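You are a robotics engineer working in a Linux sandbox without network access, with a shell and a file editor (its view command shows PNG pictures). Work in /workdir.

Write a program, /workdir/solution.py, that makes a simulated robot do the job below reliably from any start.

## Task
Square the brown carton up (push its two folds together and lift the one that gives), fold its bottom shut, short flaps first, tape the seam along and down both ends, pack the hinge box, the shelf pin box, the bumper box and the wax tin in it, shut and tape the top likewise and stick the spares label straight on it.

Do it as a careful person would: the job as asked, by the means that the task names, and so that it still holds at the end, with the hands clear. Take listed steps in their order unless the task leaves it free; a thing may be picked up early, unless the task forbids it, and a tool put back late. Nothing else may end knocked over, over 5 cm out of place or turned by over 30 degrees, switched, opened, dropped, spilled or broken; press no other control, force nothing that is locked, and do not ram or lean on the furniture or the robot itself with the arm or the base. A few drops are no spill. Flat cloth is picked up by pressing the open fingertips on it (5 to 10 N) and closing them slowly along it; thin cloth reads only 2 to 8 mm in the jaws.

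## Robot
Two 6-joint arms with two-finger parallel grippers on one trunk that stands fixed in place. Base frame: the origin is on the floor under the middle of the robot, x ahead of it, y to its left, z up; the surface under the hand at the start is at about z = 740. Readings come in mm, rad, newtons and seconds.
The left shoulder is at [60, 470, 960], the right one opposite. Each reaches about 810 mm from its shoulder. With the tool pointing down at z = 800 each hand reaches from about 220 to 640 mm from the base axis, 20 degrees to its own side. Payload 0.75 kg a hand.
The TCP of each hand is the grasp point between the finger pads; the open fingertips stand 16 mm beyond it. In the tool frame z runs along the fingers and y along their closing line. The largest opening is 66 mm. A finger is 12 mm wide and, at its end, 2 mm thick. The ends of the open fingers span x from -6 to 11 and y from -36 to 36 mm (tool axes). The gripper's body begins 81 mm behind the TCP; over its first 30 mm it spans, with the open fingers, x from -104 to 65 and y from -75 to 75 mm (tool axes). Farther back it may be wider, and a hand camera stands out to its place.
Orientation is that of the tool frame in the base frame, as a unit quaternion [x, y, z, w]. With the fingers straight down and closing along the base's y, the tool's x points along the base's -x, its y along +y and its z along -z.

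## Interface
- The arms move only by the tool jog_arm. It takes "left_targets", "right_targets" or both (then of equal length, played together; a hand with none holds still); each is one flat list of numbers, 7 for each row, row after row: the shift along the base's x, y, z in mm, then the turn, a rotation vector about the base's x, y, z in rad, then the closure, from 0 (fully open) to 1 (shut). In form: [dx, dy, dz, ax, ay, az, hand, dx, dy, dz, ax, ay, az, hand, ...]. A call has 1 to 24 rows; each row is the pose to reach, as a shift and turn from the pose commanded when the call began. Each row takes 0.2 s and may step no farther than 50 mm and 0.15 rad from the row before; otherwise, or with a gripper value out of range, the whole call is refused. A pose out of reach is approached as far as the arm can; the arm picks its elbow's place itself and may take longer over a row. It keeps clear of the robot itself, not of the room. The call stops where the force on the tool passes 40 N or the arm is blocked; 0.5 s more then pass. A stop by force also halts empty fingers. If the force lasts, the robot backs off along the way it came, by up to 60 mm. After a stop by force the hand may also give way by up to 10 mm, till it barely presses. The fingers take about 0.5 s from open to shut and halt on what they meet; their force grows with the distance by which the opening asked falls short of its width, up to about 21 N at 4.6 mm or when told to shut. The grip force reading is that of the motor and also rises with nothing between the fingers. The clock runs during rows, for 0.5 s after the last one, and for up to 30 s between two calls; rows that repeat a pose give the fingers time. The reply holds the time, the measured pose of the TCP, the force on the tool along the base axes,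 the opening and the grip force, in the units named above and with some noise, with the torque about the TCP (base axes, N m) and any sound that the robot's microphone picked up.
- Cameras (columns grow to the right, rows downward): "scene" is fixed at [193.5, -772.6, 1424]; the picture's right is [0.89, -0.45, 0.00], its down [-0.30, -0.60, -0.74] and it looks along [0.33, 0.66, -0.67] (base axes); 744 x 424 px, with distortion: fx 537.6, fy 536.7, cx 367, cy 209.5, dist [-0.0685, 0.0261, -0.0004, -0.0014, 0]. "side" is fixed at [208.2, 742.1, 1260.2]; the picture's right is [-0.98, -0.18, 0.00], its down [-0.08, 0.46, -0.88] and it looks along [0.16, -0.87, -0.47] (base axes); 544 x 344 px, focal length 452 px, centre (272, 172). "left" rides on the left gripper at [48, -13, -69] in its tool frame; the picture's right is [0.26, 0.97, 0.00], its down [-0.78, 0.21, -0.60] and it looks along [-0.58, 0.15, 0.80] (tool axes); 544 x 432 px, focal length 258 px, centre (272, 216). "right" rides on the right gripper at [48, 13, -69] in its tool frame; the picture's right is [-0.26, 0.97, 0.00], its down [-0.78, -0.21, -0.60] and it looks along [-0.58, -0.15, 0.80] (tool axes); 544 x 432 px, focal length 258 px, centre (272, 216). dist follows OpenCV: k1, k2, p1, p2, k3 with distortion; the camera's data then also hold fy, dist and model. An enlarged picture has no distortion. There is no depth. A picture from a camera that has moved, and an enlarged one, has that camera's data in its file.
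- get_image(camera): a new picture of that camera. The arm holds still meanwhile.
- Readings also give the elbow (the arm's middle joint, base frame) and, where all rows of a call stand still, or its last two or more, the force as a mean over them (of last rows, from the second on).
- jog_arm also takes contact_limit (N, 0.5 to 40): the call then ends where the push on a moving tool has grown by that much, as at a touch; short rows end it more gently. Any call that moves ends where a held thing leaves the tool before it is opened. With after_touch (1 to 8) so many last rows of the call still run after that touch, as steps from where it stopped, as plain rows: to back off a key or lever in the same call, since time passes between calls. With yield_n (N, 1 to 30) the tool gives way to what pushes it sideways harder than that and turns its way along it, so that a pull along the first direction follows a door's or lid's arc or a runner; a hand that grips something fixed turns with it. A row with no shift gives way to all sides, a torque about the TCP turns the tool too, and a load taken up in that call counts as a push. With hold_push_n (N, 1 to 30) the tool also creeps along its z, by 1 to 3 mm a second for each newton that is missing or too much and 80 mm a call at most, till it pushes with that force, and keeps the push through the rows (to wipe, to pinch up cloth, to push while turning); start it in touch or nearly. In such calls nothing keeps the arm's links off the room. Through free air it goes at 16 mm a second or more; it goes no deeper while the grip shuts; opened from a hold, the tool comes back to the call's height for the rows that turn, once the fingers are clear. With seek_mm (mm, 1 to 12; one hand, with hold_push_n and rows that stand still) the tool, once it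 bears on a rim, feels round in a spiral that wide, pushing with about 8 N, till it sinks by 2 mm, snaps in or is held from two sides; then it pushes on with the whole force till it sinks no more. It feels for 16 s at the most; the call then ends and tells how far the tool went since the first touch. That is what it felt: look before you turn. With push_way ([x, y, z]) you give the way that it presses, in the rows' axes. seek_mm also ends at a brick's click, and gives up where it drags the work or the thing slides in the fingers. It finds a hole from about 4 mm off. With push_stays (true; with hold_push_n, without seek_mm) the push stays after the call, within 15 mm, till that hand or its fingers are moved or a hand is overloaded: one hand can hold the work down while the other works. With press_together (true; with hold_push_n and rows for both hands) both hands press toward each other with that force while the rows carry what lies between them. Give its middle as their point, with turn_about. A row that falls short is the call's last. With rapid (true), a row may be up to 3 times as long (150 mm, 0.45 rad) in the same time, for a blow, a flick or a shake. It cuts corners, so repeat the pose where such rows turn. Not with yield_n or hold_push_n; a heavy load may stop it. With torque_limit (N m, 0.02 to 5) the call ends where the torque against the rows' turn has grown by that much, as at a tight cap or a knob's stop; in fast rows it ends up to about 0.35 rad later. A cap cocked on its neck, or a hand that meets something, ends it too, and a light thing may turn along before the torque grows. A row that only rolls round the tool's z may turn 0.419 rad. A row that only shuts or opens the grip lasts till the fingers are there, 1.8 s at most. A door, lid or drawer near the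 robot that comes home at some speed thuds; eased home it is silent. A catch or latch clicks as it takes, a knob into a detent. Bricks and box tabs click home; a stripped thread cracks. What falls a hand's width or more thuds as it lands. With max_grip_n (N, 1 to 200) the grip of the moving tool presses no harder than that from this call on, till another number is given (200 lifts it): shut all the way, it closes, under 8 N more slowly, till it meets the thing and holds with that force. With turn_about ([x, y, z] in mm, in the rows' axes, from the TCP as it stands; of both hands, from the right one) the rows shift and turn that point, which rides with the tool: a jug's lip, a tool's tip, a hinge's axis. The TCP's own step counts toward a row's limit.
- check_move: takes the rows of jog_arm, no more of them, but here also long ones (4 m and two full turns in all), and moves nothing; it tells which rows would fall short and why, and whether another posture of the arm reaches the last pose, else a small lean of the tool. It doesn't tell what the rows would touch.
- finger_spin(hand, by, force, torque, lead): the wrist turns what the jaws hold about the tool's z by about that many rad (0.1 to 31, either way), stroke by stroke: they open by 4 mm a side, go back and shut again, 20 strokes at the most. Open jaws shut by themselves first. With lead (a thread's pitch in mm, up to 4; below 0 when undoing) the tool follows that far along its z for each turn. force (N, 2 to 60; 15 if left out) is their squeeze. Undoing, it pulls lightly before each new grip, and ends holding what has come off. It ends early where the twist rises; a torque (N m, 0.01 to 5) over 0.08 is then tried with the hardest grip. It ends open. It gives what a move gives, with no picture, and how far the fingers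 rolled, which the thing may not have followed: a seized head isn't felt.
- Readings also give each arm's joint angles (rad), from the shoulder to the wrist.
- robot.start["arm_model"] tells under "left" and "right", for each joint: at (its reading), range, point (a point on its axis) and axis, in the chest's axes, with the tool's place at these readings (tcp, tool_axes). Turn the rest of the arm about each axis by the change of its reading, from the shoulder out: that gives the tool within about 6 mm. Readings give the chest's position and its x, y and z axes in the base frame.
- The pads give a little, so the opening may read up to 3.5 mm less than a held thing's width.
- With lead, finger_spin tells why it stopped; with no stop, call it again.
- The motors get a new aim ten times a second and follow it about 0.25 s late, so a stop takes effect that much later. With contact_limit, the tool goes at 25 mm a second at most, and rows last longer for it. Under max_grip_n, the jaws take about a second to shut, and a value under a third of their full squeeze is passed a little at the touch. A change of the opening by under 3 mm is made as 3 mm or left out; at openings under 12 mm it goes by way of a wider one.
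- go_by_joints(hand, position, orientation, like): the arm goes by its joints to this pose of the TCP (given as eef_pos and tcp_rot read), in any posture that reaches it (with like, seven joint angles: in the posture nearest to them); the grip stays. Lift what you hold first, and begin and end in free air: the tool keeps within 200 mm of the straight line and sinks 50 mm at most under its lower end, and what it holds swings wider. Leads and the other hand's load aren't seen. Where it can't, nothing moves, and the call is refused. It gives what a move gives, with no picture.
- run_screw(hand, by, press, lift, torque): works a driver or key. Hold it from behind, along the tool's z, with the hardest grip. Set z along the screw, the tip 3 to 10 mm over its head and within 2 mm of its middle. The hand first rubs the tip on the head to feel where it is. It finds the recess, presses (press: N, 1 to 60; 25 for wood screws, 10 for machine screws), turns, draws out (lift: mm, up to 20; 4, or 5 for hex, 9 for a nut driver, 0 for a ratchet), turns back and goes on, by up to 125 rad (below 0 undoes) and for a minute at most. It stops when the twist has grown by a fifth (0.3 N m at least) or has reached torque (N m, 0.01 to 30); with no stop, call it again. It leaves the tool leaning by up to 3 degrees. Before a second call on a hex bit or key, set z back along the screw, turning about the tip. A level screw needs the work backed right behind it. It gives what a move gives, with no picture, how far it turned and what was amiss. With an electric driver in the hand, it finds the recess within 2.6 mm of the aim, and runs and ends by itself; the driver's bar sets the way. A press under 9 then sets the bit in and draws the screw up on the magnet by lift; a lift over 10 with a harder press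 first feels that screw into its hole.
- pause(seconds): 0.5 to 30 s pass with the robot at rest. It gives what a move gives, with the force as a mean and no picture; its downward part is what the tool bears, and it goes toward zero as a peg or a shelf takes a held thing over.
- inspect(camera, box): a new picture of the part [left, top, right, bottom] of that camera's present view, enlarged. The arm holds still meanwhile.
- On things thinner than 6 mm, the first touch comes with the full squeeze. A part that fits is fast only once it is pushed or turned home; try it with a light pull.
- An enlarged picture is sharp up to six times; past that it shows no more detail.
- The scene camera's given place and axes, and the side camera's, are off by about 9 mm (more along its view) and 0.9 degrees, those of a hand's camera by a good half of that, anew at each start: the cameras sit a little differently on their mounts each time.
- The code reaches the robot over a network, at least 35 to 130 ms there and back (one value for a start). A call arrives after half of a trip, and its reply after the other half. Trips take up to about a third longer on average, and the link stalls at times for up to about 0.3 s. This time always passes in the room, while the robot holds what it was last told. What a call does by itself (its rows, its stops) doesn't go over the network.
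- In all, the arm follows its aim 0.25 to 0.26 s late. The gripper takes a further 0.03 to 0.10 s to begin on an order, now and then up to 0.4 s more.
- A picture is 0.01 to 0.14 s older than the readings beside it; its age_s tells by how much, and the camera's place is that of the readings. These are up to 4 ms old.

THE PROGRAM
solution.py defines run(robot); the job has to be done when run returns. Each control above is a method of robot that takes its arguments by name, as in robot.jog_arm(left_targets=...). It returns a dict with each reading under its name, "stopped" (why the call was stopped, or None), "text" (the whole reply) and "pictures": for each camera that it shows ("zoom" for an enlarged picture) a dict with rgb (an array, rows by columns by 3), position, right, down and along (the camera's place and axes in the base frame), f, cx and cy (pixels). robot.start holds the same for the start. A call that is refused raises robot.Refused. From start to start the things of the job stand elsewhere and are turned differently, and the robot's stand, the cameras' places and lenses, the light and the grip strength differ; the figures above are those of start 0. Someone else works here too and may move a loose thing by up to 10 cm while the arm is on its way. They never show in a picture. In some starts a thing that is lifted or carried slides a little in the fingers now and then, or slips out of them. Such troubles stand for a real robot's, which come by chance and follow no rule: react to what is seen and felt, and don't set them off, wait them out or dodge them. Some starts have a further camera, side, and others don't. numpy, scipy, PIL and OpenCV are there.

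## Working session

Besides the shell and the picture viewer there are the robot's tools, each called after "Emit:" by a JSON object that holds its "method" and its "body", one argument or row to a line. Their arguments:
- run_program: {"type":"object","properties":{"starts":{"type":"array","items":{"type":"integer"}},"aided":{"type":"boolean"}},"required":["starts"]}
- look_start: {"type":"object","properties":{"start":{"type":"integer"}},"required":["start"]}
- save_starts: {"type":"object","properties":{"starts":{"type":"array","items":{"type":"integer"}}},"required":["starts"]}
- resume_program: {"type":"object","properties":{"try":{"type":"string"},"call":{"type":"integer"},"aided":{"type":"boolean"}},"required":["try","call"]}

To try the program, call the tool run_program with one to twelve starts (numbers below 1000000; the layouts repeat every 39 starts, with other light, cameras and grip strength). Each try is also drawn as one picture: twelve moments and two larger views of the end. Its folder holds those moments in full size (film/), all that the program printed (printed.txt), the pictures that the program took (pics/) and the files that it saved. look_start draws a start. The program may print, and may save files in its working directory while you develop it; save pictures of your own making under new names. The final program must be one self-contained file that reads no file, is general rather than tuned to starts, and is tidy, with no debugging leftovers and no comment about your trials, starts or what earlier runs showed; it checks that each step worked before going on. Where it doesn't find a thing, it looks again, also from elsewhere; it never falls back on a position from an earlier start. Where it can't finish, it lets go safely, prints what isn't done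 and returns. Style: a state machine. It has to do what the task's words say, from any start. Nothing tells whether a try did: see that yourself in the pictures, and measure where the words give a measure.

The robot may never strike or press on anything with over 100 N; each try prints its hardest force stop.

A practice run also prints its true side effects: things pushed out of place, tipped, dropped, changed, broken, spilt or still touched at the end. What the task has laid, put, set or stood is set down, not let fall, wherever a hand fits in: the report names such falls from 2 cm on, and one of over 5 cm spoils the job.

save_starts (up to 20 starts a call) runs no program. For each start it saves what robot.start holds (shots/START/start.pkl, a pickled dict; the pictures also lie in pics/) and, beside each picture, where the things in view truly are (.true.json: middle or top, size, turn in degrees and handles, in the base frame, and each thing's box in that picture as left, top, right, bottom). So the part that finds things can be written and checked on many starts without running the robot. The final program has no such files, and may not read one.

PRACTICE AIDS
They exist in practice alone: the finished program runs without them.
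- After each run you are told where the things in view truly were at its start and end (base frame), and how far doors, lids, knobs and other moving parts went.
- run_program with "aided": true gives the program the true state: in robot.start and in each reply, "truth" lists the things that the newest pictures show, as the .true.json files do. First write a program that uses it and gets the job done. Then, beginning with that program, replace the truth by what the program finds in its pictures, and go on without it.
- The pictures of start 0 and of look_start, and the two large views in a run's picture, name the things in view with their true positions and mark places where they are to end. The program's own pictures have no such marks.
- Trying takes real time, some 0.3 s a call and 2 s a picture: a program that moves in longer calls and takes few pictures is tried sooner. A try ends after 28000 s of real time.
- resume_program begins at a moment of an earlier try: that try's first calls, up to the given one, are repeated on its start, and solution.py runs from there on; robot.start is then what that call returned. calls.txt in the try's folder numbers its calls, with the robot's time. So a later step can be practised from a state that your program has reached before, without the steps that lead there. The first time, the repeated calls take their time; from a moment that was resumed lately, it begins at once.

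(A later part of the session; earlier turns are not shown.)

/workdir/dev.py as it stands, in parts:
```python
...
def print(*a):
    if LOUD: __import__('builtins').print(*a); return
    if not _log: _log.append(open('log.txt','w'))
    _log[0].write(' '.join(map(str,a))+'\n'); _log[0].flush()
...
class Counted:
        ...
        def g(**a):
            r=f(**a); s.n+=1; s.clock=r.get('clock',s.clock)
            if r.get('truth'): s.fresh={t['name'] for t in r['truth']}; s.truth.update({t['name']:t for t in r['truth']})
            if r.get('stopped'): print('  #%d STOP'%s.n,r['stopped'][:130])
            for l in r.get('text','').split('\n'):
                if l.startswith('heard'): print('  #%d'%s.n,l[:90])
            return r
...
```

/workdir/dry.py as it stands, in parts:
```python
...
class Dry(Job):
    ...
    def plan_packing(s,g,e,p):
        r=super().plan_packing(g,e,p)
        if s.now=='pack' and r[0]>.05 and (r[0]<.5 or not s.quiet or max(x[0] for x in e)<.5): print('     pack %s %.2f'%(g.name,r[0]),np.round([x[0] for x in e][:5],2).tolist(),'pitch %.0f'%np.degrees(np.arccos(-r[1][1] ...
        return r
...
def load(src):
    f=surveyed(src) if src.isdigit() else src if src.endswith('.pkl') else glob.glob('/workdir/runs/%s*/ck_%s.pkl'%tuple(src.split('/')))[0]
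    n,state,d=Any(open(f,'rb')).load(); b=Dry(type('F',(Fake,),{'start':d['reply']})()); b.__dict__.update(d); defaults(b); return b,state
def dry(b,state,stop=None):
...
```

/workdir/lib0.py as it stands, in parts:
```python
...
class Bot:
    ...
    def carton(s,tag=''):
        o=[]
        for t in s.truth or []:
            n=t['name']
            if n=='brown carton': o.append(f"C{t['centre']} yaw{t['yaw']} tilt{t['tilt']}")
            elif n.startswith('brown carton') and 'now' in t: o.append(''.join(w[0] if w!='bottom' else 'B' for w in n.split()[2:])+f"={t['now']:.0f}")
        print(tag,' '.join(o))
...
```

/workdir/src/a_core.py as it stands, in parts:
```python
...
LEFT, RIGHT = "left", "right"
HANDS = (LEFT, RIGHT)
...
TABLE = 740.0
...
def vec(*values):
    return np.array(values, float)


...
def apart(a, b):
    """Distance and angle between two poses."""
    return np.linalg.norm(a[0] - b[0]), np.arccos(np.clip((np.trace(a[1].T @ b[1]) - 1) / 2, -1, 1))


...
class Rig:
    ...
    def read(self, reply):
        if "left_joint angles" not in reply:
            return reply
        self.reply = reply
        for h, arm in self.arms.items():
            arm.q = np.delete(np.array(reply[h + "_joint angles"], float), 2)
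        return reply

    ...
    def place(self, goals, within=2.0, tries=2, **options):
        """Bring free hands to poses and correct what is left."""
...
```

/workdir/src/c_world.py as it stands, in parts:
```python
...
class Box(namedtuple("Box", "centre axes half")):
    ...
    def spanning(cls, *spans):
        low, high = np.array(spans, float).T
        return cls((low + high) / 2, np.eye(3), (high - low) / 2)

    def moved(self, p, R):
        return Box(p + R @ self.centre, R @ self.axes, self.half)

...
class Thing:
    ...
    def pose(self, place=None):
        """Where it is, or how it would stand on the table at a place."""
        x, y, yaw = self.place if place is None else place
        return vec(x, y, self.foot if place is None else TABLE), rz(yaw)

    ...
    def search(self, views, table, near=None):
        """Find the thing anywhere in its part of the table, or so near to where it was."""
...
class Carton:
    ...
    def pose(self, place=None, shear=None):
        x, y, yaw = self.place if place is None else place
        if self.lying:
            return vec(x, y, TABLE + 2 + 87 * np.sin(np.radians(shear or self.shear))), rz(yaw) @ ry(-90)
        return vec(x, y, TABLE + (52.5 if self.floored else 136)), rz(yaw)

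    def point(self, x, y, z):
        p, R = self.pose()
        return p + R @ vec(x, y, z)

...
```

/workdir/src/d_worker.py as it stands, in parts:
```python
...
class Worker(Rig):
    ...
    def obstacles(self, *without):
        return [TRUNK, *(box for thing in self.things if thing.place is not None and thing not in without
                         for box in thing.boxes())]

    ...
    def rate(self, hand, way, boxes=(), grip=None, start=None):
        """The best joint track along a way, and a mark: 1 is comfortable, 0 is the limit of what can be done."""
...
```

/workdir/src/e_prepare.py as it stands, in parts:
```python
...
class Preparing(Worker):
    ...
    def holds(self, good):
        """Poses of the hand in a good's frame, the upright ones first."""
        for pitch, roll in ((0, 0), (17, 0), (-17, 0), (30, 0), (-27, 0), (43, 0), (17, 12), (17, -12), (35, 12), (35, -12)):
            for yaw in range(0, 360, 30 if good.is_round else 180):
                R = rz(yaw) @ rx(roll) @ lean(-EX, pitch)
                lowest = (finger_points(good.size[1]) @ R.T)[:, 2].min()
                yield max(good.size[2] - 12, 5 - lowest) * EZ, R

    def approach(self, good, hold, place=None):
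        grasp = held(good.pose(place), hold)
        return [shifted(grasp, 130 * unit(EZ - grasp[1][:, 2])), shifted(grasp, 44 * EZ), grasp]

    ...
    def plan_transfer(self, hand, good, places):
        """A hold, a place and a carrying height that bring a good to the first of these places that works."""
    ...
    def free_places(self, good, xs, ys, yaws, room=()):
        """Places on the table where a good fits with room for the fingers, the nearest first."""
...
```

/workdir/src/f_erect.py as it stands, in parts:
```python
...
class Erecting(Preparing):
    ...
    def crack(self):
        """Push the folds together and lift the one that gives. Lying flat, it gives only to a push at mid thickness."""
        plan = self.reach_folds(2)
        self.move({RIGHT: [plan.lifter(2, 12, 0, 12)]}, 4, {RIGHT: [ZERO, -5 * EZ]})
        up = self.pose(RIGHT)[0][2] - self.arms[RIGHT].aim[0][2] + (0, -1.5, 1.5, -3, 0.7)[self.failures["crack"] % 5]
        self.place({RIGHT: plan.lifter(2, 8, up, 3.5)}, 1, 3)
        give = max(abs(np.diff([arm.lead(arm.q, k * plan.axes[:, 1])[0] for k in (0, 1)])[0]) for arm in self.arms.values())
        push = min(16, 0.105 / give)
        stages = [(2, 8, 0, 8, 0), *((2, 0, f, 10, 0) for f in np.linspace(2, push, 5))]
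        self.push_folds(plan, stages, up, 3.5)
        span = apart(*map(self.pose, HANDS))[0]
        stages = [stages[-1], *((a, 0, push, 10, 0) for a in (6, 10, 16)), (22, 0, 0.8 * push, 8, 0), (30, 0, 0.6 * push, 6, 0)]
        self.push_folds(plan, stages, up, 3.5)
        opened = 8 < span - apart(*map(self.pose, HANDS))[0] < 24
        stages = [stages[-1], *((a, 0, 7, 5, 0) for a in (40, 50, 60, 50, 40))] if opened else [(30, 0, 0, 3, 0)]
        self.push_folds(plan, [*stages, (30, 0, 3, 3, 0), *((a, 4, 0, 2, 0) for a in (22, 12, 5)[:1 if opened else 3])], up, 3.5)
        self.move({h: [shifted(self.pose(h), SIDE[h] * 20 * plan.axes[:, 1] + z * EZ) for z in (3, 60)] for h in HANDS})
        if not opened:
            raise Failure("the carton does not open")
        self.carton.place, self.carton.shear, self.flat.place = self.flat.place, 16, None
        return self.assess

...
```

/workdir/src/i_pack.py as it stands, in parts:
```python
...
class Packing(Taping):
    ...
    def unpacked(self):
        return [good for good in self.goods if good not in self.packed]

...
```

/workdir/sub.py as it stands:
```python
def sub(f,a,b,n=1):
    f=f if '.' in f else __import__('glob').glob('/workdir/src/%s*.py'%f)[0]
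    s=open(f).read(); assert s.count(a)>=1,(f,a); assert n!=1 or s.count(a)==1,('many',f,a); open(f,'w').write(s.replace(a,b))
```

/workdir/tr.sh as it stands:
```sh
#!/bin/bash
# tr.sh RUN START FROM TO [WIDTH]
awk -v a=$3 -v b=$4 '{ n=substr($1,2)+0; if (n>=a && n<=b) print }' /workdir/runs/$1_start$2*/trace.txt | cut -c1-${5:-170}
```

```bash
cd /workdir; grep -n "top of its range" src/b_vision.py | cut -c1-60; grep -n "COLOURS =" src/c_world.py; ./tr.sh 117 108 680 717 200 | sed 's/c\[.*rtf=[0-9]*//; s/[a-z]B*t*f=[-0-9]* //g'; grep -n "confirm.*tape" runs/117_start108*/log.txt | head -30; grep -c "held thing left" runs/11[5-7]*/log.txt | grep -v ':0'
```

```text
83:        r = r + np.interp(r, np.log((250, 258)), (0, 0.1)
224:    COLOURS = (("card",), ("dark", "tape", "yellow", "green", "blue", "red"))
#681 fetch_gun r[475,-665,816] e[0,-2,0] F[1,0,2] o59 c[344, -158, 792] y1.7 lw=92 red t[508,-626,769] y24 t0
#682 fetch_gun r[474,-664,814] e[-1,0,-2] F[2,-2,0] o59 c[344, -158, 792] y1.7 lw=92 red t[508,-626,769] y24 t0
#683 fetch_gun r[473,-661,815] e[-1,2,-1] F[-2,0,-3] o59 c[344, -158, 792] y1.7 lw=92 red t[508,-626,769] y24 t0
#685 fetch_gun r[477,-663,816] e[2,0,0] F[1,0,-3] o59 c[344, -158, 792] y1.7 lw=92 red t[508,-626,769] y24 t0
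#686 fetch_gun r[474,-664,817] e[-1,-1,1] F[4,-2,-4] o59 c[344, -158, 792] y1.7 lw=92 red t[508,-626,769] y24 t0
#687 fetch_gun r[476,-664,803] e[1,-1,2] F[2,0,2] o59 c[344, -158, 792] y1.7 lw=92 red t[508,-626,769] y24 t0
#688 fetch_gun r[475,-663,767] e[0,1,1] F[0,0,1] o59 c[344, -158, 792] y1.7 lw=92 red t[508,-626,769] y24 t0
#689 fetch_gun r[474,-662,765] F[-2,0,4] o22 c[344, -158, 792] y1.7 lw=92 red t[507,-625,769] y24 t0
#690 fetch_gun r[535,-634,898] e[-15,-6,-14] F[-1,0,0] o0  red t[532,-681,769] y34 t0
#691 recover r[535,-634,898] F[-2,1,0] o0  red t[532,-681,769] y34 t0
#692 recover r[535,-634,899] F[0,0,0] o0  red t[532,-681,769] y34 t0
#693 recover l[351,-98,869] e[3,-5,8] F[-1,1,-3] o66  red t[532,-681,769] y34 t0
#694 recover l[352,-101,1016] e[2,-2,18] F[1,-1,-2] o66  red t[532,-681,769] y34 t0
#695 recover r[536,-635,900] e[1,0,1] F[-1,0,-4] o0  red t[532,-681,769] y34 t0
#696 recover r[539,-635,1009] e[2,0,8] F[-1,0,-4] o0  red t[532,-681,769] y34 t0
#697 recover l[392,473,1121] e[0,1,3] F[6,0,2] o66 c[344, -158, 792] y1.7 red t[532,-681,769] y34 t0
#698 recover r[393,-468,1120] e[0,-1,4] F[5,1,4] o0  red t[532,-681,769] y34 t0
#699 seek r[504,-598,994] e[0,-3,0] F[-8,3,-1] o66  red t[532,-681,769] y34 t0
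#701 fetch_gun r[504,-724,915] e[-1,1,-1] F[-4,2,1] o60 c[344, -158, 792] y1.7 red t[532,-681,769] y34 t0
#703 fetch_gun r[506,-725,817] e[0,-1,1] F[1,-1,2] o60 c[344, -158, 792] y1.7 red t[532,-681,769] y34 t0
#705 fetch_gun r[506,-723,816] e[0,1,0] F[-8,5,1] o60 c[344, -158, 792] y1.7 red t[532,-681,769] y34 t0
#706 fetch_gun r[509,-723,802] e[3,1,1] F[1,-1,3] o60 c[344, -158, 792] y1.7 red t[532,-681,769] y34 t0
#707 fetch_gun r[506,-724,765] e[-1,0,-1] F[1,0,2] o60 c[344, -158, 792] y1.7 red t[532,-681,769] y34 t0
#708 fetch_gun r[504,-723,763] F[0,0,2] o24 c[344, -158, 792] y1.7 red t[531,-679,769] y33 t0
#709 fetch_gun r[554,-690,891] e[-20,-13,-22] F[4,-1,0] o13 c[344, -158, 792] y1.7 red t[547,-681,769] y41 t0
#710 recover r[554,-690,890] F[5,-3,3] o0 c[344, -158, 792] y1.7 red t[547,-681,769] y41 t0
#711 recover r[554,-690,890] F[6,-2,0] o0 c[344, -158, 792] y1.7 red t[547,-681,769] y41 t0
#712 recover r[555,-691,891] e[1,-1,2] F[-3,0,-3] o0 c[344, -158, 792] y1.7 red t[547,-681,769] y41 t0
#713 recover r[556,-690,1013] e[1,1,11] F[-13,5,-4] o0 c[344, -158, 792] y1.7 red t[547,-681,769] y41 t0
#714 recover r[393,-468,1115] e[0,0,-1] F[7,-1,4] o0  red t[547,-681,769] y41 t0
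#715 seek r[512,-645,995] e[-2,-2,1] F[-9,3,-2] o66 c[344, -158, 792] y1.7 red t[547,-681,769] y41 t0
#717 recover r[512,-645,995] e[0,0,0] F[-9,3,-3] o66 c[344, -158, 792] y1.7 red t[547,-681,769] y41 t0
33:  #167 confirm True tape [505, -626, 25] err [6.7 0.7] 0
34:  #171 confirm True tape [505, -626, 25] err [7. 1.] 0
53:  #218 confirm True tape [511, -627, 25] err [6.2 0.8] 0
70:  #249 confirm True tape [511, -627, 25] err [5.6 0.8] 0
71:  #251 confirm True tape [512, -627, 25] err [6.6 1.1] 0
87:  #293 confirm True tape [510, -627, 25] err [5.7 0.8] 0
177:  #589 confirm True tape [510, -627, 25] err [5.7 0.8] 0
178:  #593 confirm True tape [511, -627, 25] err [6.6 1.1] 0
197:  #635 confirm True tape [514, -625, 25] err [6.1 0.9] 1
218:  #680 confirm True tape [514, -625, 25] err [6.1 0.9] 1
219:  #684 confirm True tape [514, -625, 25] err [6.4 0.9] 1
226:  #702 confirm True tape [538, -680, 35] err [6.3 1.4] 1
227:  #704 confirm True tape [539, -680, 35] err [6.6 1.4] 1
runs/116_start40/log.txt:4
runs/116_start42/log.txt:4
runs/116_start69/log.txt:2
runs/117_start108/log.txt:8
runs/117_start46/log.txt:2
runs/117_start55/log.txt:4
```

```bash
cd /workdir; grep -B3 -h "held thing left" runs/11[0-7]*/log.txt | grep -v "^--" | grep -E "^==|STOP" | cut -c1-90 | head -60; ls runs/117_start108*/; cat runs/117_start108*/printed.txt | tail -20 | cut -c1-300
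```

```text
== #47 t=88 cpu 35 clear
  #59 STOP stopped in row 5 (left hand): the held thing left the tool; the commanded pose 
== #275 t=531 cpu 46 lay_tape
  #280 STOP stopped in row 8 (right hand): the held thing left the tool; the commanded pos
== #324 t=624 cpu 54 return_gun
  #328 STOP stopped in row 4 (right hand): the held thing left the tool; the commanded pos
== #404 t=786 cpu 62 relay
  #416 STOP stopped in row 6 (left hand): the held thing left the tool; the commanded pose
== #412 t=791 cpu 67 relay
  #426 STOP stopped in row 6 (left hand): the held thing left the tool; the commanded pose
== #387 t=759 cpu 63 relay
  #399 STOP stopped in row 11 (left hand): the held thing left the tool; the commanded pos
== #409 t=799 cpu 67 relay
  #422 STOP stopped in row 5 (left hand): the held thing left the tool; the commanded pose
== #676 t=1283 cpu 91 fetch_gun
  #690 STOP stopped in row 11 (right hand): the held thing left the tool; the commanded po
== #700 t=1329 cpu 92 fetch_gun
  #709 STOP stopped in row 10 (right hand): the held thing left the tool; the commanded po
== #328 t=652 cpu 49 pack
  #340 STOP stopped in row 5 (right hand): the held thing left the tool; the commanded pos
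== #47 t=88 cpu 31 clear
  #58 STOP stopped in row 9 (left hand): the held thing left the tool; the commanded pose 
== #65 t=146 cpu 32 clear
  #76 STOP stopped in row 5 (left hand): the held thing left the tool; the commanded pose 
calls.txt
ck_107.pkl
ck_111.pkl
ck_124.pkl
ck_128.pkl
ck_138.pkl
ck_141.pkl
ck_148.pkl
ck_151.pkl
ck_162.pkl
ck_164.pkl
ck_179.pkl
ck_210.pkl
ck_220.pkl
ck_224.pkl
ck_229.pkl
ck_232.pkl
ck_238.pkl
ck_241.pkl
ck_244.pkl
ck_246.pkl
ck_259.pkl
ck_285.pkl
ck_295.pkl
ck_299.pkl
ck_314.pkl
ck_317.pkl
ck_329.pkl
ck_332.pkl
ck_339.pkl
ck_342.pkl
ck_360.pkl
ck_384.pkl
ck_387.pkl
ck_399.pkl
ck_404.pkl
ck_406.pkl
ck_409.pkl
ck_422.pkl
ck_427.pkl
ck_429.pkl
ck_432.pkl
ck_452.pkl
ck_47.pkl
ck_476.pkl
ck_479.pkl
ck_487.pkl
ck_490.pkl
ck_493.pkl
ck_496.pkl
ck_517.pkl
ck_520.pkl
ck_538.pkl
ck_560.pkl
ck_563.pkl
ck_570.pkl
ck_573.pkl
ck_584.pkl
ck_586.pkl
ck_601.pkl
ck_627.pkl
ck_637.pkl
ck_641.pkl
ck_646.pkl
ck_649.pkl
ck_654.pkl
ck_657.pkl
ck_66.pkl
ck_666.pkl
ck_671.pkl
ck_674.pkl
ck_676.pkl
ck_690.pkl
ck_698.pkl
ck_700.pkl
ck_709.pkl
ck_714.pkl
ck_716.pkl
ck_719.pkl
ck_722.pkl
ck_726.pkl
ck_728.pkl
ck_732.pkl
ck_735.pkl
ck_738.pkl
ck_740.pkl
ck_82.pkl
ck_93.pkl
film
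film.png
gun_180.pkl
gun_183.pkl
gun_192.pkl
gun_211.pkl
gun_213.pkl
gun_260.pkl
gun_263.pkl
gun_271.pkl
gun_286.pkl
gun_288.pkl
gun_602.pkl
gun_606.pkl
gun_615.pkl
gun_628.pkl
gun_630.pkl
log.txt
pics
printed.txt
see_111.pkl
see_128.pkl
see_141.pkl
see_151.pkl
see_164.pkl
see_224.pkl
see_232.pkl
see_241.pkl
see_246.pkl
see_299.pkl
see_317.pkl
see_332.pkl
see_342.pkl
see_387.pkl
see_409.pkl
see_432.pkl
see_479.pkl
see_493.pkl
see_520.pkl
see_563.pkl
see_573.pkl
see_586.pkl
see_641.pkl
see_649.pkl
see_657.pkl
see_671.pkl
see_676.pkl
see_722.pkl
see_728.pkl
see_735.pkl
see_740.pkl
solution.py
top_164.png
top_224.png
top_232.png
top_241.png
top_246.png
top_299.png
top_586.png
top_641.png
top_649.png
top_657.png
top_671.png
top_676.png
top_722.png
top_728.png
top_735.png
top_740.png
trace.txt
```

```bash
cd /workdir; grep -E "^==|^[a-z]|confirm|station|STOP" runs/117_start58*/log.txt | cut -c1-150 | awk 'NR<45 || NR>88' | head -110; sed -n 3,5p runs/117_start58*/log.txt | cut -c1-600
```

```text
== #0 t=0 cpu 0 calibrate
== #47 t=89 cpu 26 survey
== #47 t=89 cpu 33 lay_out
   station [ 380. -150.] bench [ 466.4 -269.8   -8. ]
== #47 t=89 cpu 33 clear
  #49 confirm True shelf [362, 86, 35] err [ 2.6 -0.2] -0
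  #52 confirm True shelf [361, 86, 35] err [ 2.2 -0.5] -0
  #64 confirm True shelf [355, 141, 0] err [ 3.  -0.1] 0
== #64 t=141 cpu 34 clear
  #66 confirm True hinge [476, 45, 103] err [ 2.1 -0.1] -1
  #70 confirm True hinge [476, 45, 103] err [ 2.1 -0.1] -1
  #82 confirm True hinge [328, 293, 178] err [ 4.5 -0.6] -0
== #82 t=166 cpu 35 clear
== #82 t=166 cpu 35 drag
== #101 t=191 cpu 36 crack
crack: the carton does not open
== #114 t=214 cpu 37 recover
== #120 t=226 cpu 37 assess
== #120 t=226 cpu 37 clear
== #120 t=226 cpu 37 drag
== #123 t=231 cpu 37 crack
crack: the carton does not open
== #135 t=253 cpu 37 recover
== #141 t=265 cpu 37 assess
== #141 t=265 cpu 37 clear
== #141 t=265 cpu 37 drag
== #152 t=280 cpu 38 crack
crack: the carton does not open
== #162 t=300 cpu 38 recover
== #168 t=313 cpu 38 assess
== #168 t=313 cpu 38 clear
== #168 t=313 cpu 38 drag
== #171 t=317 cpu 38 crack
== #186 t=346 cpu 39 assess
== #189 t=349 cpu 39 square
== #201 t=389 cpu 40 assess
== #204 t=392 cpu 40 stand
== #214 t=417 cpu 40 assess
== #217 t=420 cpu 41 fold_short
== #224 t=447 cpu 41 assess
== #227 t=449 cpu 42 fold_long
== #238 t=468 cpu 42 check_seam
== #240 t=470 cpu 42 fetch_gun
  #243 confirm True tape [545, -605, 24] err [-2.4 -0.7] 0
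== #442 t=861 cpu 63 relay
relay: the hinge box cannot be brought within reach
== #442 t=861 cpu 65 recover
== #444 t=870 cpu 65 assess
== #447 t=874 cpu 65 pack
== #447 t=874 cpu 65 relay
relay: the hinge box cannot be brought within reach
== #447 t=874 cpu 67 recover
== #449 t=883 cpu 67 assess
== #452 t=886 cpu 68 pack
== #452 t=886 cpu 68 relay
relay: the hinge box cannot be brought within reach
== #47 t=89 cpu 33 lay_out
   flat [466, -270, -16] err [-1.6 -0.7] -1 | label [613, 118, -15] err [ 6.  -2.1] 2 | tape [544, -606, 24] err [-3.  -1.9] 0 | hinge [476, 43, 104] err [ 2.4 -2. ] -0 | wax [363, 214, 0] err [4.1 0.2] 0 | shelf [361, 86, 35] err [ 1.9 -0.2] 0 | bumper [464, 223, 102] err [ 3.7 -1.2] -1 front 270.0
   station [ 380. -150.] bench [ 466.4 -269.8   -8. ]
```

```bash
cd /workdir; cat dry.py; cat sub.py; cat tr.sh; cat mk.sh
```

```text
# dry.py SOURCE [first] [stop]: run the states with ideal kinematics and no pictures. SOURCE: cal set number or run/ck
import sys,glob,pickle,time
__name__='solution'
import types; M=sys.modules['solution']=types.ModuleType('solution')
exec('\n'.join(open(f).read() for f in sorted(glob.glob('/workdir/src/*.py'))+['/workdir/dev.py']),M.__dict__); globals().update({k:v for k,v in M.__dict__.items() if not k.startswith('__')})
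class Fake:
    n=0; clock=0; truth={}; fresh=set()
class Dry(Job):
    quiet=False; width=None; laid=np.zeros(18,bool)
    def follow(s,tracks,forces=None,free=True,rest=1,**o):
        for h,Q in tracks.items():
            a=s.arms[h]; m=min((np.array(Q)-a.LIMITS[0]).min(),(a.LIMITS[1]-np.array(Q)).min())
            if m<0.03 and not s.quiet: print('     margin',h,round(m,2),Q[-1])
            a.q=np.array(Q[-1]); a.goal=a.command=a.q
        s.robot.clock+=.2*len(Q)+.7; s.robot.n+=1
    def play(s,*a,**k): s.robot.clock+=1
    def wait(s,t): s.robot.clock+=t
    def view(s,h): s.robot.clock+=3; return None
    def opening(s,h): return 66*(1-s.arms[h].grip)
    def short_angle(s,h): return 170
    def check_gun(s):
        s.arms[RIGHT].grip=2/3; Gun.refit_hold=lambda *a:True; super().check_gun()
    def grip(s,c,**k): super().grip({h:2/3 if s.now=='fetch_gun' and v==1 else v for h,v in c.items()},**k)
    def has(s,h,g): return True
    def has_gun(s): return True
    def confirm(s,t,v,*a): return True
    def heard(s,x): return 1
    def see_carton(s,*a):
        s.former=None; return super().see_carton(*a)
    def lay_tape(s):
        r=super().lay_tape(); s.laid[:10]=True; return r
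    def spin(s):
        r=super().spin(); s.laid=s.laid[::-1] if s.carton.place[2]==0 else s.laid; return r
    def fold_long(s):
        s.laid=np.zeros(18,bool); Carton.taped=lambda c,v,e=1:s.laid.copy(); return super().fold_long()
    def plan_standing(s,*a):
        r=super().plan_standing(*a)
        if s.now=='stand' and (r[0]<.5 or not s.quiet): print('     stand %.2f'%r[0],s.carton.place.round(),s.station)
        return r
    def plan_packing(s,g,e,p):
        r=super().plan_packing(g,e,p)
        if s.now=='pack' and r[0]>.05 and (r[0]<.5 or not s.quiet or max(x[0] for x in e)<.5): print('     pack %s %.2f'%(g.name,r[0]),np.round([x[0] for x in e][:5],2).tolist(),'pitch %.0f'%np.degrees(np.arccos(-r[1][1][2,2])))
        return r
    def choose(s,options,way_of,boxes=(),grip=None,least=-.1):
        import inspect; who=inspect.stack()[1].function
        o,q=super().choose(options,way_of,boxes,grip,least); m=[round(float(s.rate(h,w,boxes,grip)[0]),2) for h,w in way_of(o).items()]
        if min(m)<.5 or not s.quiet and who!='look': print('     %s %s %s'%(who,str(o)[:50].replace('\n',''),m))
        return o,q
    def plan_squaring(s,*a):
        r=super().plan_squaring(*a)
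        if s.now!='lay_out' and r[1]: print('     square %.2f'%r[0],r[1][2:])
        return r
    def transfer(s,h,g,places):
        p=g.place; r=super().transfer(h,g,places)
        if not s.quiet or not r: print('     transfer',h,g.name,p.round(),'->',g.place.round() if r else 'NO',len(places))
        return r
def surveyed(s):
    f=f'/workdir/v/sv{s}.pkl'
    if not glob.glob(f):
        D,T,S=pickle.load(open(f'/workdir/runs/080_start{s}/cal.pkl','rb'))
        Fake.start=S; b=Dry(Fake())
        for h,q,c in D: b.arms[h].q=q; b.views.append(View(b.arms[h],c,66))
        b.points=calibrate(b.views)
        for h,arm in b.arms.items(): arm.table_tone=table_tone([v for v in b.views if v.arm is arm]); arm.q=arm.goal=arm.command=b.PARK
        b.survey(); b.robot.truth={t['name']:t for t in T}
        print(' | '.join(compare(b,t) for t in b.things if t is not b.carton),b.table.front)
        pickle.dump((0,'lay_out',{k:v for k,v in b.__dict__.items() if k!='robot'}),open(f,'wb'))
    return f
def load(src):
    f=surveyed(src) if src.isdigit() else src if src.endswith('.pkl') else glob.glob('/workdir/runs/%s*/ck_%s.pkl'%tuple(src.split('/')))[0]
    n,state,d=Any(open(f,'rb')).load(); b=Dry(type('F',(Fake,),{'start':d['reply']})()); b.__dict__.update(d); defaults(b); return b,state
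def dry(b,state,stop=None):
    Thing.refit=lambda s,v,st=None:(st and setattr(s,'place',st[0])) or True; Carton.refit=lambda s,*a,**k:True; Carton.taped=lambda *a:np.zeros(18,bool); Label.refit_hold=lambda *a:True
    state=getattr(b,state)
    while state and state.__name__!=stop:
        b.now=state.__name__; t=time.time()
        if not b.quiet: print('  ',b.now,'t=%.0f'%b.robot.clock)
        state=state()
        if b.now=='lay_out': print('     flat',b.flat.place.round(),'move',(b.bench-b.flat.place).round(),'station',b.station.round())
        if time.time()-t>6: print('     cpu %s %.0f'%(b.now,time.time()-t))
if sys.argv[0].endswith('dry.py'):
    args=[a for a in sys.argv[1:] if a!='-q']; Dry.quiet='-q' in sys.argv
    for src in args[0].split(','):
        b,state=load(src); print('=====',src)
        try: dry(b,state,args[1] if len(args)>1 else None)
        except Failure as f: print('   FAIL in',b.now,f)
def sub(f,a,b,n=1):
    f=f if '.' in f else __import__('glob').glob('/workdir/src/%s*.py'%f)[0]
    s=open(f).read(); assert s.count(a)>=1,(f,a); assert n!=1 or s.count(a)==1,('many',f,a); open(f,'w').write(s.replace(a,b))
#!/bin/bash
# tr.sh RUN START FROM TO [WIDTH]
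awk -v a=$3 -v b=$4 '{ n=substr($1,2)+0; if (n>=a && n<=b) print }' /workdir/runs/$1_start$2*/trace.txt | cut -c1-${5:-170}
#!/bin/bash
cat src/*.py dev.py e.py > solution.py; date +%T
```

```bash
cd /workdir; grep -E "^==|^[a-z]|confirm|station|STOP" runs/117_start58*/log.txt | cut -c1-120 | awk 'NR>=72 && NR<=90'; ./tr.sh 117 58 101 186 150 | grep -v recover | cut -c1-150
cat > t3.py <<'E'
import sys; A=sys.argv[1:]; sys.argv=['x']; exec(open('/workdir/dry.py').read())
b,st=load(A[0]); print(st,b.carton.place,[(g.name,g.place) for g in b.goods],b.feeder.place,b.table.front)
good=b.unpacked()[0]
entries, wall = b.entries(good), b.carton.point(0, 124, 0)[1]
print([(round(m,2),t,round(np.degrees(np.arccos(-h[1][2,2])))) for m,h,t in entries])
places = b.free_places(good, np.arange(240, 440, 25), wall + vec(85, 100, 115), [good.place[2]] if good.is_round else range(0, 360, 30))
print(len(places))
for p in places[:40]: print(p,round(b.plan_packing(good,entries,p)[0],2),b.plan_transfer(LEFT,good,[p]) is not None)
E
python3 t3.py 117_start58/442
```

```text
== #418 t=810 cpu 55 relay
  #421 confirm True hinge [328, 293, 178] err [ 5.1 -0.6] -0
  #424 confirm False hinge [352, 274, 178] err [ 4.6 -0.9] 0
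relay: the hinge box has been moved
== #425 t=823 cpu 56 recover
== #429 t=832 cpu 56 assess
== #432 t=835 cpu 57 pack
== #432 t=835 cpu 57 relay
relay: the hinge box cannot be brought within reach
== #432 t=835 cpu 59 recover
== #434 t=845 cpu 59 assess
== #437 t=848 cpu 60 pack
== #437 t=848 cpu 60 relay
relay: the hinge box cannot be brought within reach
== #437 t=848 cpu 62 recover
== #439 t=858 cpu 62 assess
== #442 t=861 cpu 63 pack
== #442 t=861 cpu 63 relay
relay: the hinge box cannot be brought within reach
#102 crack l[479,-42,804] e[-1,0,-2] F[-8,9,2] o0 r[417,-450,814] e[-1,0,2] F[2,1,3] o66 c[474, -271, 747] y-10.3 lw=2 hinge[323,294,760] y-1 t0
#103 crack l[480,-45,763] e[0,-2,2] F[-7,8,3] o0 r[419,-452,771] e[1,-1,0] F[2,-1,3] o66 c[474, -271, 747] y-10.3 lw=2 hinge[323,294,760] y-1 t0
#104 crack l[479,-44,761] e[0,-1,-1] F[5,-5,0] o0 c[474, -271, 747] y-10.3 lw=2 hinge[323,294,760] y-1 t0
#105 crack l[479,-42,755] e[-1,1,-1] F[-10,11,11] o0 c[474, -271, 747] y-10.3 lw=2 hinge[323,294,760] y-1 t0
#106 crack r[417,-452,766] e[-1,0,0] F[-1,0,9] o66 c[474, -271, 747] y-10.3 lw=2 hinge[323,294,760] y-1 t0
#107 crack r[415,-451,772] e[-3,0,-2] F[-2,-1,-4] o66 c[474, -271, 747] y-10.3 lw=2 hinge[323,294,760] y-1 t0
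#108 crack r[421,-451,776] e[3,0,1] F[0,0,-3] o66 c[474, -271, 747] y-10.3 lw=2 hinge[323,294,760] y-1 t0
#109 crack r[419,-451,776] e[0,0,1] F[-2,1,0] o66 c[474, -271, 747] y-10.3 lw=2 hinge[323,294,760] y-1 t0
#110 crack r[417,-450,773] e[-1,1,-2] F[0,0,3] o66 c[474, -271, 747] y-10.3 lw=2 hinge[323,294,760] y-1 t0
#111 crack l[480,-47,754] e[2,4,-1] F[-4,22,10] o0 r[417,-437,773] e[-3,6,-2] F[-6,-13,1] o66 c[474, -267, 747] y-10.8 lw=2 hinge[323,294,760] y-1 t0
#112 crack l[479,-48,754] e[1,3,-1] F[-5,17,8] o0 r[425,-431,854] e[1,-9,0] F[-4,-13,-2] o66 c[478, -264, 787] y-10.0 lw=2 hinge[323,294,760] y-1 t0
#113 crack l[480,-46,754] e[1,1,-2] F[8,-9,-1] o0 r[420,-446,785] e[1,0,1] F[2,0,2] o66 c[476, -268, 747] y-10.3 lw=2 hinge[323,294,760] y-1 t0
#114 crack l[485,-22,806] e[2,4,-8] F[3,-3,-4] o0 r[416,-467,845] e[0,-1,0] F[0,1,-4] o66 c[476, -268, 747] y-10.3 lw=2 hinge[323,294,760] y-1 t0
#121 drag l[436,-78,991] e[-3,-1,1] F[-6,7,0] o66 r[445,-435,1011] e[1,0,0] F[1,1,2] o66 c[476, -268, 747] y-10.3 lw=2 hinge[323,294,760] y-1 t0
#124 crack l[486,-39,806] e[3,1,1] F[-6,9,2] o0 r[422,-447,813] e[0,-1,0] F[1,1,3] o66 c[476, -268, 747] y-10.3 lw=2 hinge[323,294,760] y-1 t0
#125 crack l[484,-38,762] e[0,1,0] F[-8,9,2] o0 r[420,-447,770] e[-2,0,-1] F[1,0,2] o66 c[476, -268, 747] y-10.3 lw=2 hinge[323,294,760] y-1 t0
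#126 crack l[485,-39,755] e[1,0,-1] F[0,1,9] o0 c[476, -268, 747] y-10.3 lw=2 hinge[323,294,760] y-1 t0
#127 crack r[421,-448,766] e[-1,0,0] F[-1,-1,9] o66 c[476, -268, 747] y-10.3 lw=2 hinge[323,294,760] y-1 t0
#128 crack r[421,-448,772] e[-1,-1,-1] F[1,0,-4] o66 c[476, -268, 747] y-10.3 lw=2 hinge[323,294,760] y-1 t0
#129 crack r[424,-445,774] e[2,1,1] F[-1,0,-3] o66 c[476, -268, 747] y-10.3 lw=2 hinge[323,294,760] y-1 t0
#130 crack r[422,-448,773] e[0,-1,0] F[5,0,-4] o66 c[476, -268, 747] y-10.3 lw=2 hinge[323,294,760] y-1 t0
#131 crack r[422,-447,773] e[0,0,0] F[6,-1,-2] o66 c[476, -268, 747] y-10.3 lw=2 hinge[323,294,760] y-1 t0
#132 crack l[484,-44,753] e[2,3,-2] F[-2,23,11] o0 r[421,-434,773] e[-2,5,0] F[-6,-14,0] o66 c[477, -264, 747] y-10.5 lw=2 hinge[323,294,760] y-1 t0
#133 crack l[485,-45,754] e[3,2,-2] F[0,13,7] o0 r[428,-428,851] e[0,-9,-1] F[-3,-14,-2] o66 c[480, -260, 786] y-10.0 lw=2 hinge[323,294,760] y-1 t0
#134 crack l[486,-42,755] e[3,1,0] F[7,-9,-2] o0 r[423,-441,782] e[0,2,0] F[1,0,3] o66 c[478, -263, 747] y-10.3 lw=2 hinge[323,294,760] y-1 t0
#135 crack l[490,-21,809] e[1,2,-6] F[1,-2,-4] o0 r[418,-459,841] e[-2,1,-1] F[0,0,-4] o66 c[478, -263, 747] y-10.3 lw=2 hinge[323,294,760] y-1 t0
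#142 drag l[440,-74,992] e[-3,-2,2] F[-8,8,0] o66 r[450,-430,1011] e[2,2,0] F[0,0,2] o66 c[478, -263, 747] y-10.3 lw=2 hinge[323,294,760] y-1 t0
#145 drag r[482,-235,809] e[-2,1,0] F[-7,-4,1] o66 c[478, -263, 747] y-10.3 lw=2 hinge[323,294,760] y-1 t0
#146 drag r[483,-236,777] e[0,0,0] F[0,0,2] o66 c[478, -263, 747] y-10.3 lw=2 hinge[323,294,760] y-1 t0
#147 drag r[483,-238,769] e[-1,-2,0] F[-2,0,10] o66 c[478, -263, 747] y-10.3 lw=2 hinge[323,294,760] y-1 t0
#148 drag r[466,-247,769] e[1,1,0] F[7,5,4] o66 c[462, -274, 747] y-10.0 lw=2 hinge[323,294,760] y-1 t0
#149 drag r[467,-248,806] e[1,-1,-3] F[0,0,-4] o66 c[462, -274, 747] y-10.0 lw=2 hinge[323,294,760] y-1 t0
#150 drag l[435,-75,983] e[2,1,-7] F[8,-6,-1] o66 r[438,-435,1014] e[0,0,3] F[7,0,1] o66 c[462, -274, 747] y-10.0 lw=2 hinge[323,294,760] y-1 t0
#153 crack l[467,-46,813] e[1,0,7] F[-6,9,2] o0 r[409,-454,812] e[1,1,0] F[1,0,2] o66 c[462, -274, 747] y-10.0 lw=2 hinge[323,294,760] y-1 t0
#154 crack l[465,-47,761] e[-1,-1,-1] F[-7,8,4] o0 r[408,-455,771] e[-1,0,0] F[1,0,3] o66 c[462, -274, 747] y-10.0 lw=2 hinge[323,294,760] y-1 t0
#155 crack l[464,-48,755] e[-2,-1,-1] F[-6,7,10] o0 c[462, -274, 747] y-10.0 lw=2 hinge[323,294,760] y-1 t0
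#156 crack r[408,-455,767] e[0,1,0] F[-2,0,8] o66 c[462, -274, 747] y-10.0 lw=2 hinge[323,294,760] y-1 t0
#157 crack r[409,-456,777] e[1,-1,0] F[4,-1,-4] o66 c[462, -274, 747] y-10.0 lw=2 hinge[323,294,760] y-1 t0
#158 crack r[408,-455,777] e[-1,-1,0] F[1,-1,-3] o66 c[462, -274, 747] y-10.0 lw=2 hinge[323,294,760] y-1 t0
#159 crack l[467,-52,754] e[2,3,-1] F[-2,21,9] o0 r[409,-443,777] e[0,4,0] F[-2,-14,-2] o66 c[464, -272, 747] y-9.3 lw=2 hinge[323,294,760] y-1 t0
#160 crack l[466,-53,754] e[2,1,-2] F[-1,12,6] o0 r[414,-424,856] e[1,3,1] F[-1,-8,-2] o66 c[464, -264, 786] y-9.3 lw=30 hinge[323,294,760] y-1 t0
#161 crack l[465,-53,754] e[0,-2,-1] F[7,-10,-2] o0 r[410,-449,785] e[1,2,0] F[1,0,2] o66 c[462, -274, 747] y-9.3 lw=2 hinge[323,294,760] y-1 t0
#162 crack l[469,-30,808] e[0,3,-7] F[1,-1,-4] o0 r[405,-467,846] e[-1,1,0] F[0,0,-4] o66 c[462, -274, 747] y-9.3 lw=2 hinge[323,294,760] y-1 t0
#169 drag l[424,-81,993] e[-4,-1,3] F[-5,5,1] o66 r[433,-437,1012] e[1,3,1] F[1,1,3] o66 c[462, -274, 747] y-9.3 lw=2 hinge[323,294,760] y-1 t0
#172 crack l[469,-47,805] e[5,1,-1] F[-8,10,2] o0 r[412,-457,812] e[0,-1,0] F[2,1,2] o66 c[462, -274, 747] y-9.3 lw=2 hinge[323,294,760] y-1 t0
#173 crack l[463,-49,761] e[-2,-1,-1] F[-5,5,2] o0 r[411,-457,772] e[-1,-1,1] F[2,-2,4] o66 c[462, -274, 747] y-9.3 lw=2 hinge[323,294,760] y-1 t0
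#174 crack l[464,-47,758] e[-1,1,-3] F[7,-8,-2] o0 c[462, -274, 747] y-9.3 lw=2 hinge[323,294,760] y-1 t0
#175 crack l[465,-45,758] e[0,3,-4] F[-1,2,-4] o0 c[462, -274, 747] y-9.3 lw=2 hinge[323,294,760] y-1 t0
#176 crack l[465,-47,756] e[0,1,0] F[-3,3,3] o0 c[462, -274, 747] y-9.3 lw=2 hinge[323,294,760] y-1 t0
#177 crack r[407,-456,766] e[-4,1,0] F[-5,0,12] o66 c[462, -274, 747] y-9.3 lw=2 hinge[323,294,760] y-1 t0
#178 crack r[412,-456,770] e[0,0,-2] F[-1,-1,-5] o66 c[462, -274, 747] y-9.3 lw=2 hinge[323,294,760] y-1 t0
#179 crack r[413,-456,772] e[1,0,1] F[6,-2,-4] o66 c[462, -274, 747] y-9.3 lw=2 hinge[323,294,760] y-1 t0
#180 crack r[411,-455,772] e[-1,1,0] F[2,0,1] o66 c[462, -274, 747] y-9.3 lw=2 hinge[323,294,760] y-1 t0
#181 crack r[412,-457,772] e[0,0,0] F[-5,1,2] o66 c[462, -274, 747] y-9.3 lw=2 hinge[323,294,760] y-1 t0
#182 crack l[463,-53,754] e[0,3,-1] F[-5,25,8] o0 r[414,-444,771] e[1,4,0] F[-6,-14,1] o66 c[464, -273, 748] y-9.3 lw=3 hinge[323,294,760] y-1 t0
#183 crack l[454,-63,755] e[-10,-7,-1] F[4,3,1] o0 r[418,-422,852] e[1,5,1] F[-1,-6,-2] o66 c[461, -268, 794] y-8.1 lw=36 hinge[323,294,760] y-1 t0
#184 crack l[442,-72,755] e[-22,-20,-1] F[1,2,1] o0 r[422,-401,884] e[7,40,55] F[-1,-6,10] o66 c[458, -261, 811] y-5.9 lw=52 hinge[323,294,760] y-1 t0
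#185 crack l[457,-57,755] e[-7,-5,-1] F[9,-11,-3] o0 r[416,-441,830] e[1,0,1] F[1,0,3] o66 c[458, -277, 780] y-7.4 lw=26 hinge[323,294,760] y-1 t0
#186 crack l[462,-37,814] e[1,1,-1] F[1,0,-4] o0 r[412,-461,891] e[0,0,1] F[1,0,-3] o66 c[458, -282, 767] y-7.4 lw=16 hinge[323,294,760] y-1 t0
recover [ 380.  -154.     2.5] [('hinge box', array([351.6, 274.1, 178.5])), ('wax tin', array([363.1, 214.2,   0. ])), ('shelf pin box', array([355. , 140.9,   0.4])), ('bumper box', array([463.7, 222.8, 102. ]))] [613.  117.9 -15. ] 270.0
[(np.float64(0.56), np.float64(0.0), 17), (np.float64(0.56), np.float64(180.0), 17)]
48
[415.   69.9 180. ] -1 False
[340.   54.9 180. ] 0.93 False
[365.   54.9 180. ] 0.93 False
[315.   54.9 180. ] 0.93 False
[390.   54.9 180. ] 0.19 False
[415.   69.9 210. ] -0.22 False
[340.   54.9 150. ] -1 False
[365.   54.9 150. ] -1 False
[415.   54.9 180. ] -1 False
[340.   54.9 210. ] -0.21 False
[365.   54.9 210. ] -0.23 False
[390.   54.9 150. ] -1 False
[390.   54.9 210. ] -0.17 False
[415.   69.9 240. ] -0.06 False
[415.   54.9 150. ] -1 False
[415.   54.9 210. ] -0.18 False
[315.   54.9 120. ] -0.16 False
[415.   54.9 120. ] -1 False
[340.   54.9  90. ] -0.2 False
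[365.   54.9  90. ] -0.21 False
[415.   54.9 240. ] -0.22 False
[340.   54.9 270. ] -0.2 False
[365.   54.9 270. ] -0.21 False
[315.   54.9  90. ] -0.2 False
[390.   54.9  90. ] -0.21 False
[415.   69.9  60. ] -0.06 False
[315.   54.9 270. ] -0.2 False
[390.   54.9 270. ] -0.21 False
[415.   54.9  90. ] -0.18 False
[415.   54.9 270. ] -0.18 False
[415.   69.9  30. ] -0.22 False
[315.   54.9 300. ] -0.16 False
[415.   54.9  60. ] -0.22 False
[340.   54.9  30. ] -0.21 False
[365.   54.9  30. ] -0.23 False
[415.   54.9 300. ] -1 False
[340.   54.9 330. ] -1 False
[365.   54.9 330. ] -1 False
[390.   54.9  30. ] -0.17 False
[415.   69.9   0. ] -1 False
```

```bash
cd /workdir; cat > t4.py <<'E'
import glob,re,numpy as np
for f in sorted(glob.glob('runs/11[4-9]*/trace.txt')+glob.glob('runs/1[2-9]*/trace.txt')):
    L=open(f).read().split('\n'); P=lambda l,h:np.array(re.search(h+r'\[(-?\d+),(-?\d+),(\d+)\]',l).groups(),float); F=lambda l,h:re.search(' '+h+r'\[.*?F\[(.*?)\]',l)[1]
    for i,l in enumerate(L):
        if ' crack l[' in l and ' r[' in l and ' crack r[' in L[i-1] and ' crack ' in L[i+1]:
            j=i-1
            while ' crack r[' in L[j-1]: j-=1
            lw=lambda l:(re.search(r'lw=(-?\d+)',l) or [0,'?'])[1]
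            s=[np.linalg.norm(P(x,' l')-P(x,' r')) for x in L[i:i+2]]
            print(f[5:17],l.split()[0],'touch',int(P(L[j],' r')[2]),'dz %d'%(P(l,' r')[2]-P(L[j],' r')[2]),'lz',int(P(l,' l')[2]),'F',F(l,'l'),F(l,'r'),'span %.0f'%(s[0]-s[1]),'lw',lw(l),lw(L[i+1]),lw(L[i+2]),lw(L[i+3]))
E
python3 t4.py
```

```text
116_start40/ #127 touch 765 dz 9 lz 757 F 3,17,14 4,-15,-2 span 9 lw 2 30 34 13
116_start42/ #139 touch 767 dz 11 lz 757 F -8,25,13 9,-18,-2 span 10 lw 2 32 45 14
116_start44/ #108 touch 766 dz 9 lz 757 F -4,24,13 4,-20,-2 span 10 lw 2 31 39 14
116_start45/ #92 touch 767 dz 9 lz 755 F 2,19,11 -4,-13,5 span 8 lw 2 30 3 3
116_start45/ #109 touch 766 dz 7 lz 756 F 2,20,8 -5,-14,2 span 8 lw 2 31 38 14
116_start47/ #130 touch 768 dz 10 lz 756 F 7,12,10 -6,-14,1 span 10 lw 2 30 43 14
116_start49/ #118 touch 766 dz 8 lz 756 F -3,23,12 3,-16,-2 span 10 lw 2 31 40 14
116_start50/ #76 touch 767 dz 9 lz 756 F 0,19,14 -1,-19,2 span 9 lw 2 31 44 14
116_start51/ #97 touch 767 dz 8 lz 756 F -1,20,12 -4,-18,3 span 10 lw 2 31 35 14
116_start52/ #89 touch 768 dz 9 lz 757 F 4,20,14 -1,-12,4 span 10 lw 2 30 43 14
116_start56/ #118 touch 767 dz 7 lz 756 F 0,21,11 -5,-16,1 span 8 lw 2 30 3 3
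116_start56/ #196 touch 767 dz 5 lz 756 F -1,25,11 -5,-17,4 span 22 lw 3 36 45 25
116_start69/ #110 touch 767 dz 8 lz 756 F -2,27,16 -4,-16,3 span 9 lw 2 30 44 14
116_start72/ #123 touch 766 dz 11 lz 756 F -2,19,15 7,-18,-3 span 10 lw 2 31 44 14
117_start108 #103 touch 766 dz 9 lz 756 F 0,24,11 -4,-14,3 span 9 lw 2 30 43 14
117_start46/ #77 touch 766 dz 9 lz 757 F -6,23,15 3,-20,1 span 9 lw 2 31 44 14
117_start48/ #75 touch 766 dz 9 lz 756 F -2,22,13 -3,-16,6 span 11 lw 2 30 43 14
117_start53/ #104 touch 766 dz 7 lz 756 F -6,21,14 9,-18,-4 span 11 lw 2 31 44 14
117_start54/ #81 touch 767 dz 8 lz 756 F 0,20,11 -3,-17,5 span 10 lw 2 30 44 14
117_start55/ #120 touch 1043 dz -225 lz 808 F -6,6,1 0,0,4 span -1 lw 2 2 2 2
117_start55/ #130 touch 768 dz 8 lz 755 F -3,24,10 2,-18,-3 span 11 lw 2 31 44 14
117_start58/ #111 touch 766 dz 7 lz 754 F -4,22,10 -6,-13,1 span -4 lw 2 2 2 2
117_start58/ #132 touch 766 dz 7 lz 753 F -2,23,11 -6,-14,0 span -4 lw 2 2 2 2
117_start58/ #159 touch 767 dz 10 lz 754 F -2,21,9 -2,-14,-2 span 8 lw 2 30 2 2
117_start58/ #182 touch 766 dz 5 lz 754 F -5,25,8 -6,-14,1 span 21 lw 3 36 52 26
117_start59/ #85 touch 974 dz -160 lz 875 F -3,5,2 1,0,2 span -8 lw 2 2 2 2
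117_start59/ #95 touch 767 dz 8 lz 757 F -3,18,11 6,-16,-1 span 10 lw 2 31 43 14
117_start60/ #104 touch 956 dz -140 lz 808 F -4,6,2 0,0,1 span -3 lw 2 2 2 2
117_start60/ #114 touch 766 dz 9 lz 755 F 1,17,10 4,-18,0 span 10 lw 2 31 36 20
117_start83/ #107 touch 766 dz 8 lz 755 F -4,25,15 1,-16,-1 span 9 lw 2 31 35 18
117_start84/ #93 touch 767 dz 8 lz 756 F 1,25,12 -4,-15,3 span 10 lw 2 30 35 14
```

```bash
cd /workdir; python3 - <<'E'
exec(open('/workdir/sub.py').read())
sub('f_','(0, -1.5, 1.5, -3, 0.7)','(1, 2.5, -0.5, 4, -2)')
sub('f_','opened = 8 < span - apart(*map(self.pose, HANDS))[0] < 24','opened = 3 < span - apart(*map(self.pose, HANDS))[0] < 27')
E
cat > t3.py <<'E'
import sys; A=sys.argv[1:]; sys.argv=['x']; exec(open('/workdir/dry.py').read())
b,st=load(A[0]); print(st,b.carton.place,[(g.name,g.place) for g in b.goods],b.feeder.place,b.table.front,b.table.outline.round().tolist())
good=b.unpacked()[0]
wall = b.carton.point(0, 124, 0)[1]
for other in b.unpacked():
    room = [Box.spanning((0, 700), (-500, wall + 190), (TABLE, TABLE + 100)), Box.spanning((-110, 110), (-110, 110), (0, 100)).moved(*good.pose())]
    places = b.free_places(other, np.arange(220, 500, 20), np.arange(110, 440, 20), [other.place[2]], room)
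    print(other.name,len(places),places[:3],np.round(sorted([b.rate(LEFT,b.approach(other,h),b.obstacles(other,b.flat),0)[0] for h in other and b.holds(other)])[::-1][:4],2).tolist())
E
python3 t3.py 117_start58/442; ls v/sv*.pkl | wc -l; ls runs/117_start58*/pics | grep -E "^4(2|3)"
```

```text
recover [ 380.  -154.     2.5] [('hinge box', array([351.6, 274.1, 178.5])), ('wax tin', array([363.1, 214.2,   0. ])), ('shelf pin box', array([355. , 140.9,   0.4])), ('bumper box', array([463.7, 222.8, 102. ]))] [613.  117.9 -15. ] 270.0 [[896.0, 300.0], [888.0, 304.0], [508.0, 312.0], [312.0, 316.0], [296.0, 316.0], [280.0, 312.0], [276.0, 308.0], [272.0, 212.0], [268.0, -476.0], [268.0, -888.0], [608.0, -888.0], [784.0, -880.0], [788.0, -876.0], [896.0, -672.0]]
hinge box 0 [] [-0.16, -0.32, -0.32, -0.33]
wax tin 0 [] [0.99, 0.99, 0.99, 0.98]
shelf pin box 0 [] [0.7, 0.68, 0.51, 0.5]
bumper box 0 [] [0.99, 0.98, 0.98, 0.98]
6
420_left.json
420_left.png
421_right.json
421_right.png
438_left.json
438_left.png
439_right.json
439_right.png
```

```bash
cd /workdir; python3 - <<'E'
import glob,re,numpy as np
for f in sorted(glob.glob('runs/11[0-9]*/log.txt')):
    last={};st=''
    for l in open(f):
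        m=re.match(r'== #\d+ t=\d+ cpu \d+ (\w+)',l)
        if m: st=m[1]
        for m in re.finditer(r'(\w+) \[(-?\d+), (-?\d+), (-?\d+)\] err',l):
            p=np.array(m.groups()[1:],float)
            if 'confirm False' in l and m[1] in last: print(f[5:17],st,l.split()[0],m[1],last[m[1]],'->',p,'%.0f'%np.linalg.norm((p-last[m[1]])[:2]))
            last[m[1]]=p
E
ls -d runs/080_start* | wc -l; ls runs/080_start*/cal.pkl | wc -l; ls v/sv*; ls -d runs/11[0-7]*/ck_47.pkl | wc -l
```

```text
116_start40/ clear #70 wax [410.  29.   0.] -> [338.  69.   0.] 82
116_start52/ relay #375 wax [593.  20.   0.] -> [602.  18.   0.] 9
116_start52/ pack #454 shelf [289.  54.   1.] -> [376.  53.  -1.] 87
116_start52/ put_back #564 bumper [292.  54.   0.] -> [313.  53.  36.] 21
116_start56/ relay #433 hinge [371. 156.  90.] -> [315. 127.  87.] 63
117_start108 relay #452 wax [410.  98.   0.] -> [297.  76.   0.] 115
117_start108 relay #486 shelf [342. 161.  45.] -> [321.  75. 134.] 89
117_start108 pack #496 shelf [321.  75. 134.] -> [303.  74.  46.] 18
117_start48/ pack #332 hinge [287.  50.   0.] -> [359.  24.   0.] 77
117_start53/ relay #491 shelf [495. 215.  60.] -> [417. 212.  41.] 78
117_start54/ relay #424 shelf [292. 302.  54.] -> [364. 302.  56.] 72
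117_start55/ relay #372 hinge [430. 218. 152.] -> [514. 267. 212.] 97
117_start55/ relay #382 hinge [514. 267. 212.] -> [507. 231. 154.] 37
117_start58/ relay #424 hinge [328. 293. 178.] -> [352. 274. 178.] 31
117_start59/ pack #357 hinge [291.  55.   1.] -> [295. 105.  -1.] 50
6
6
v/sv0.pkl
v/sv1.pkl
v/sv17.pkl
v/sv31.pkl
v/sv7.pkl
v/sv9.pkl
35
```

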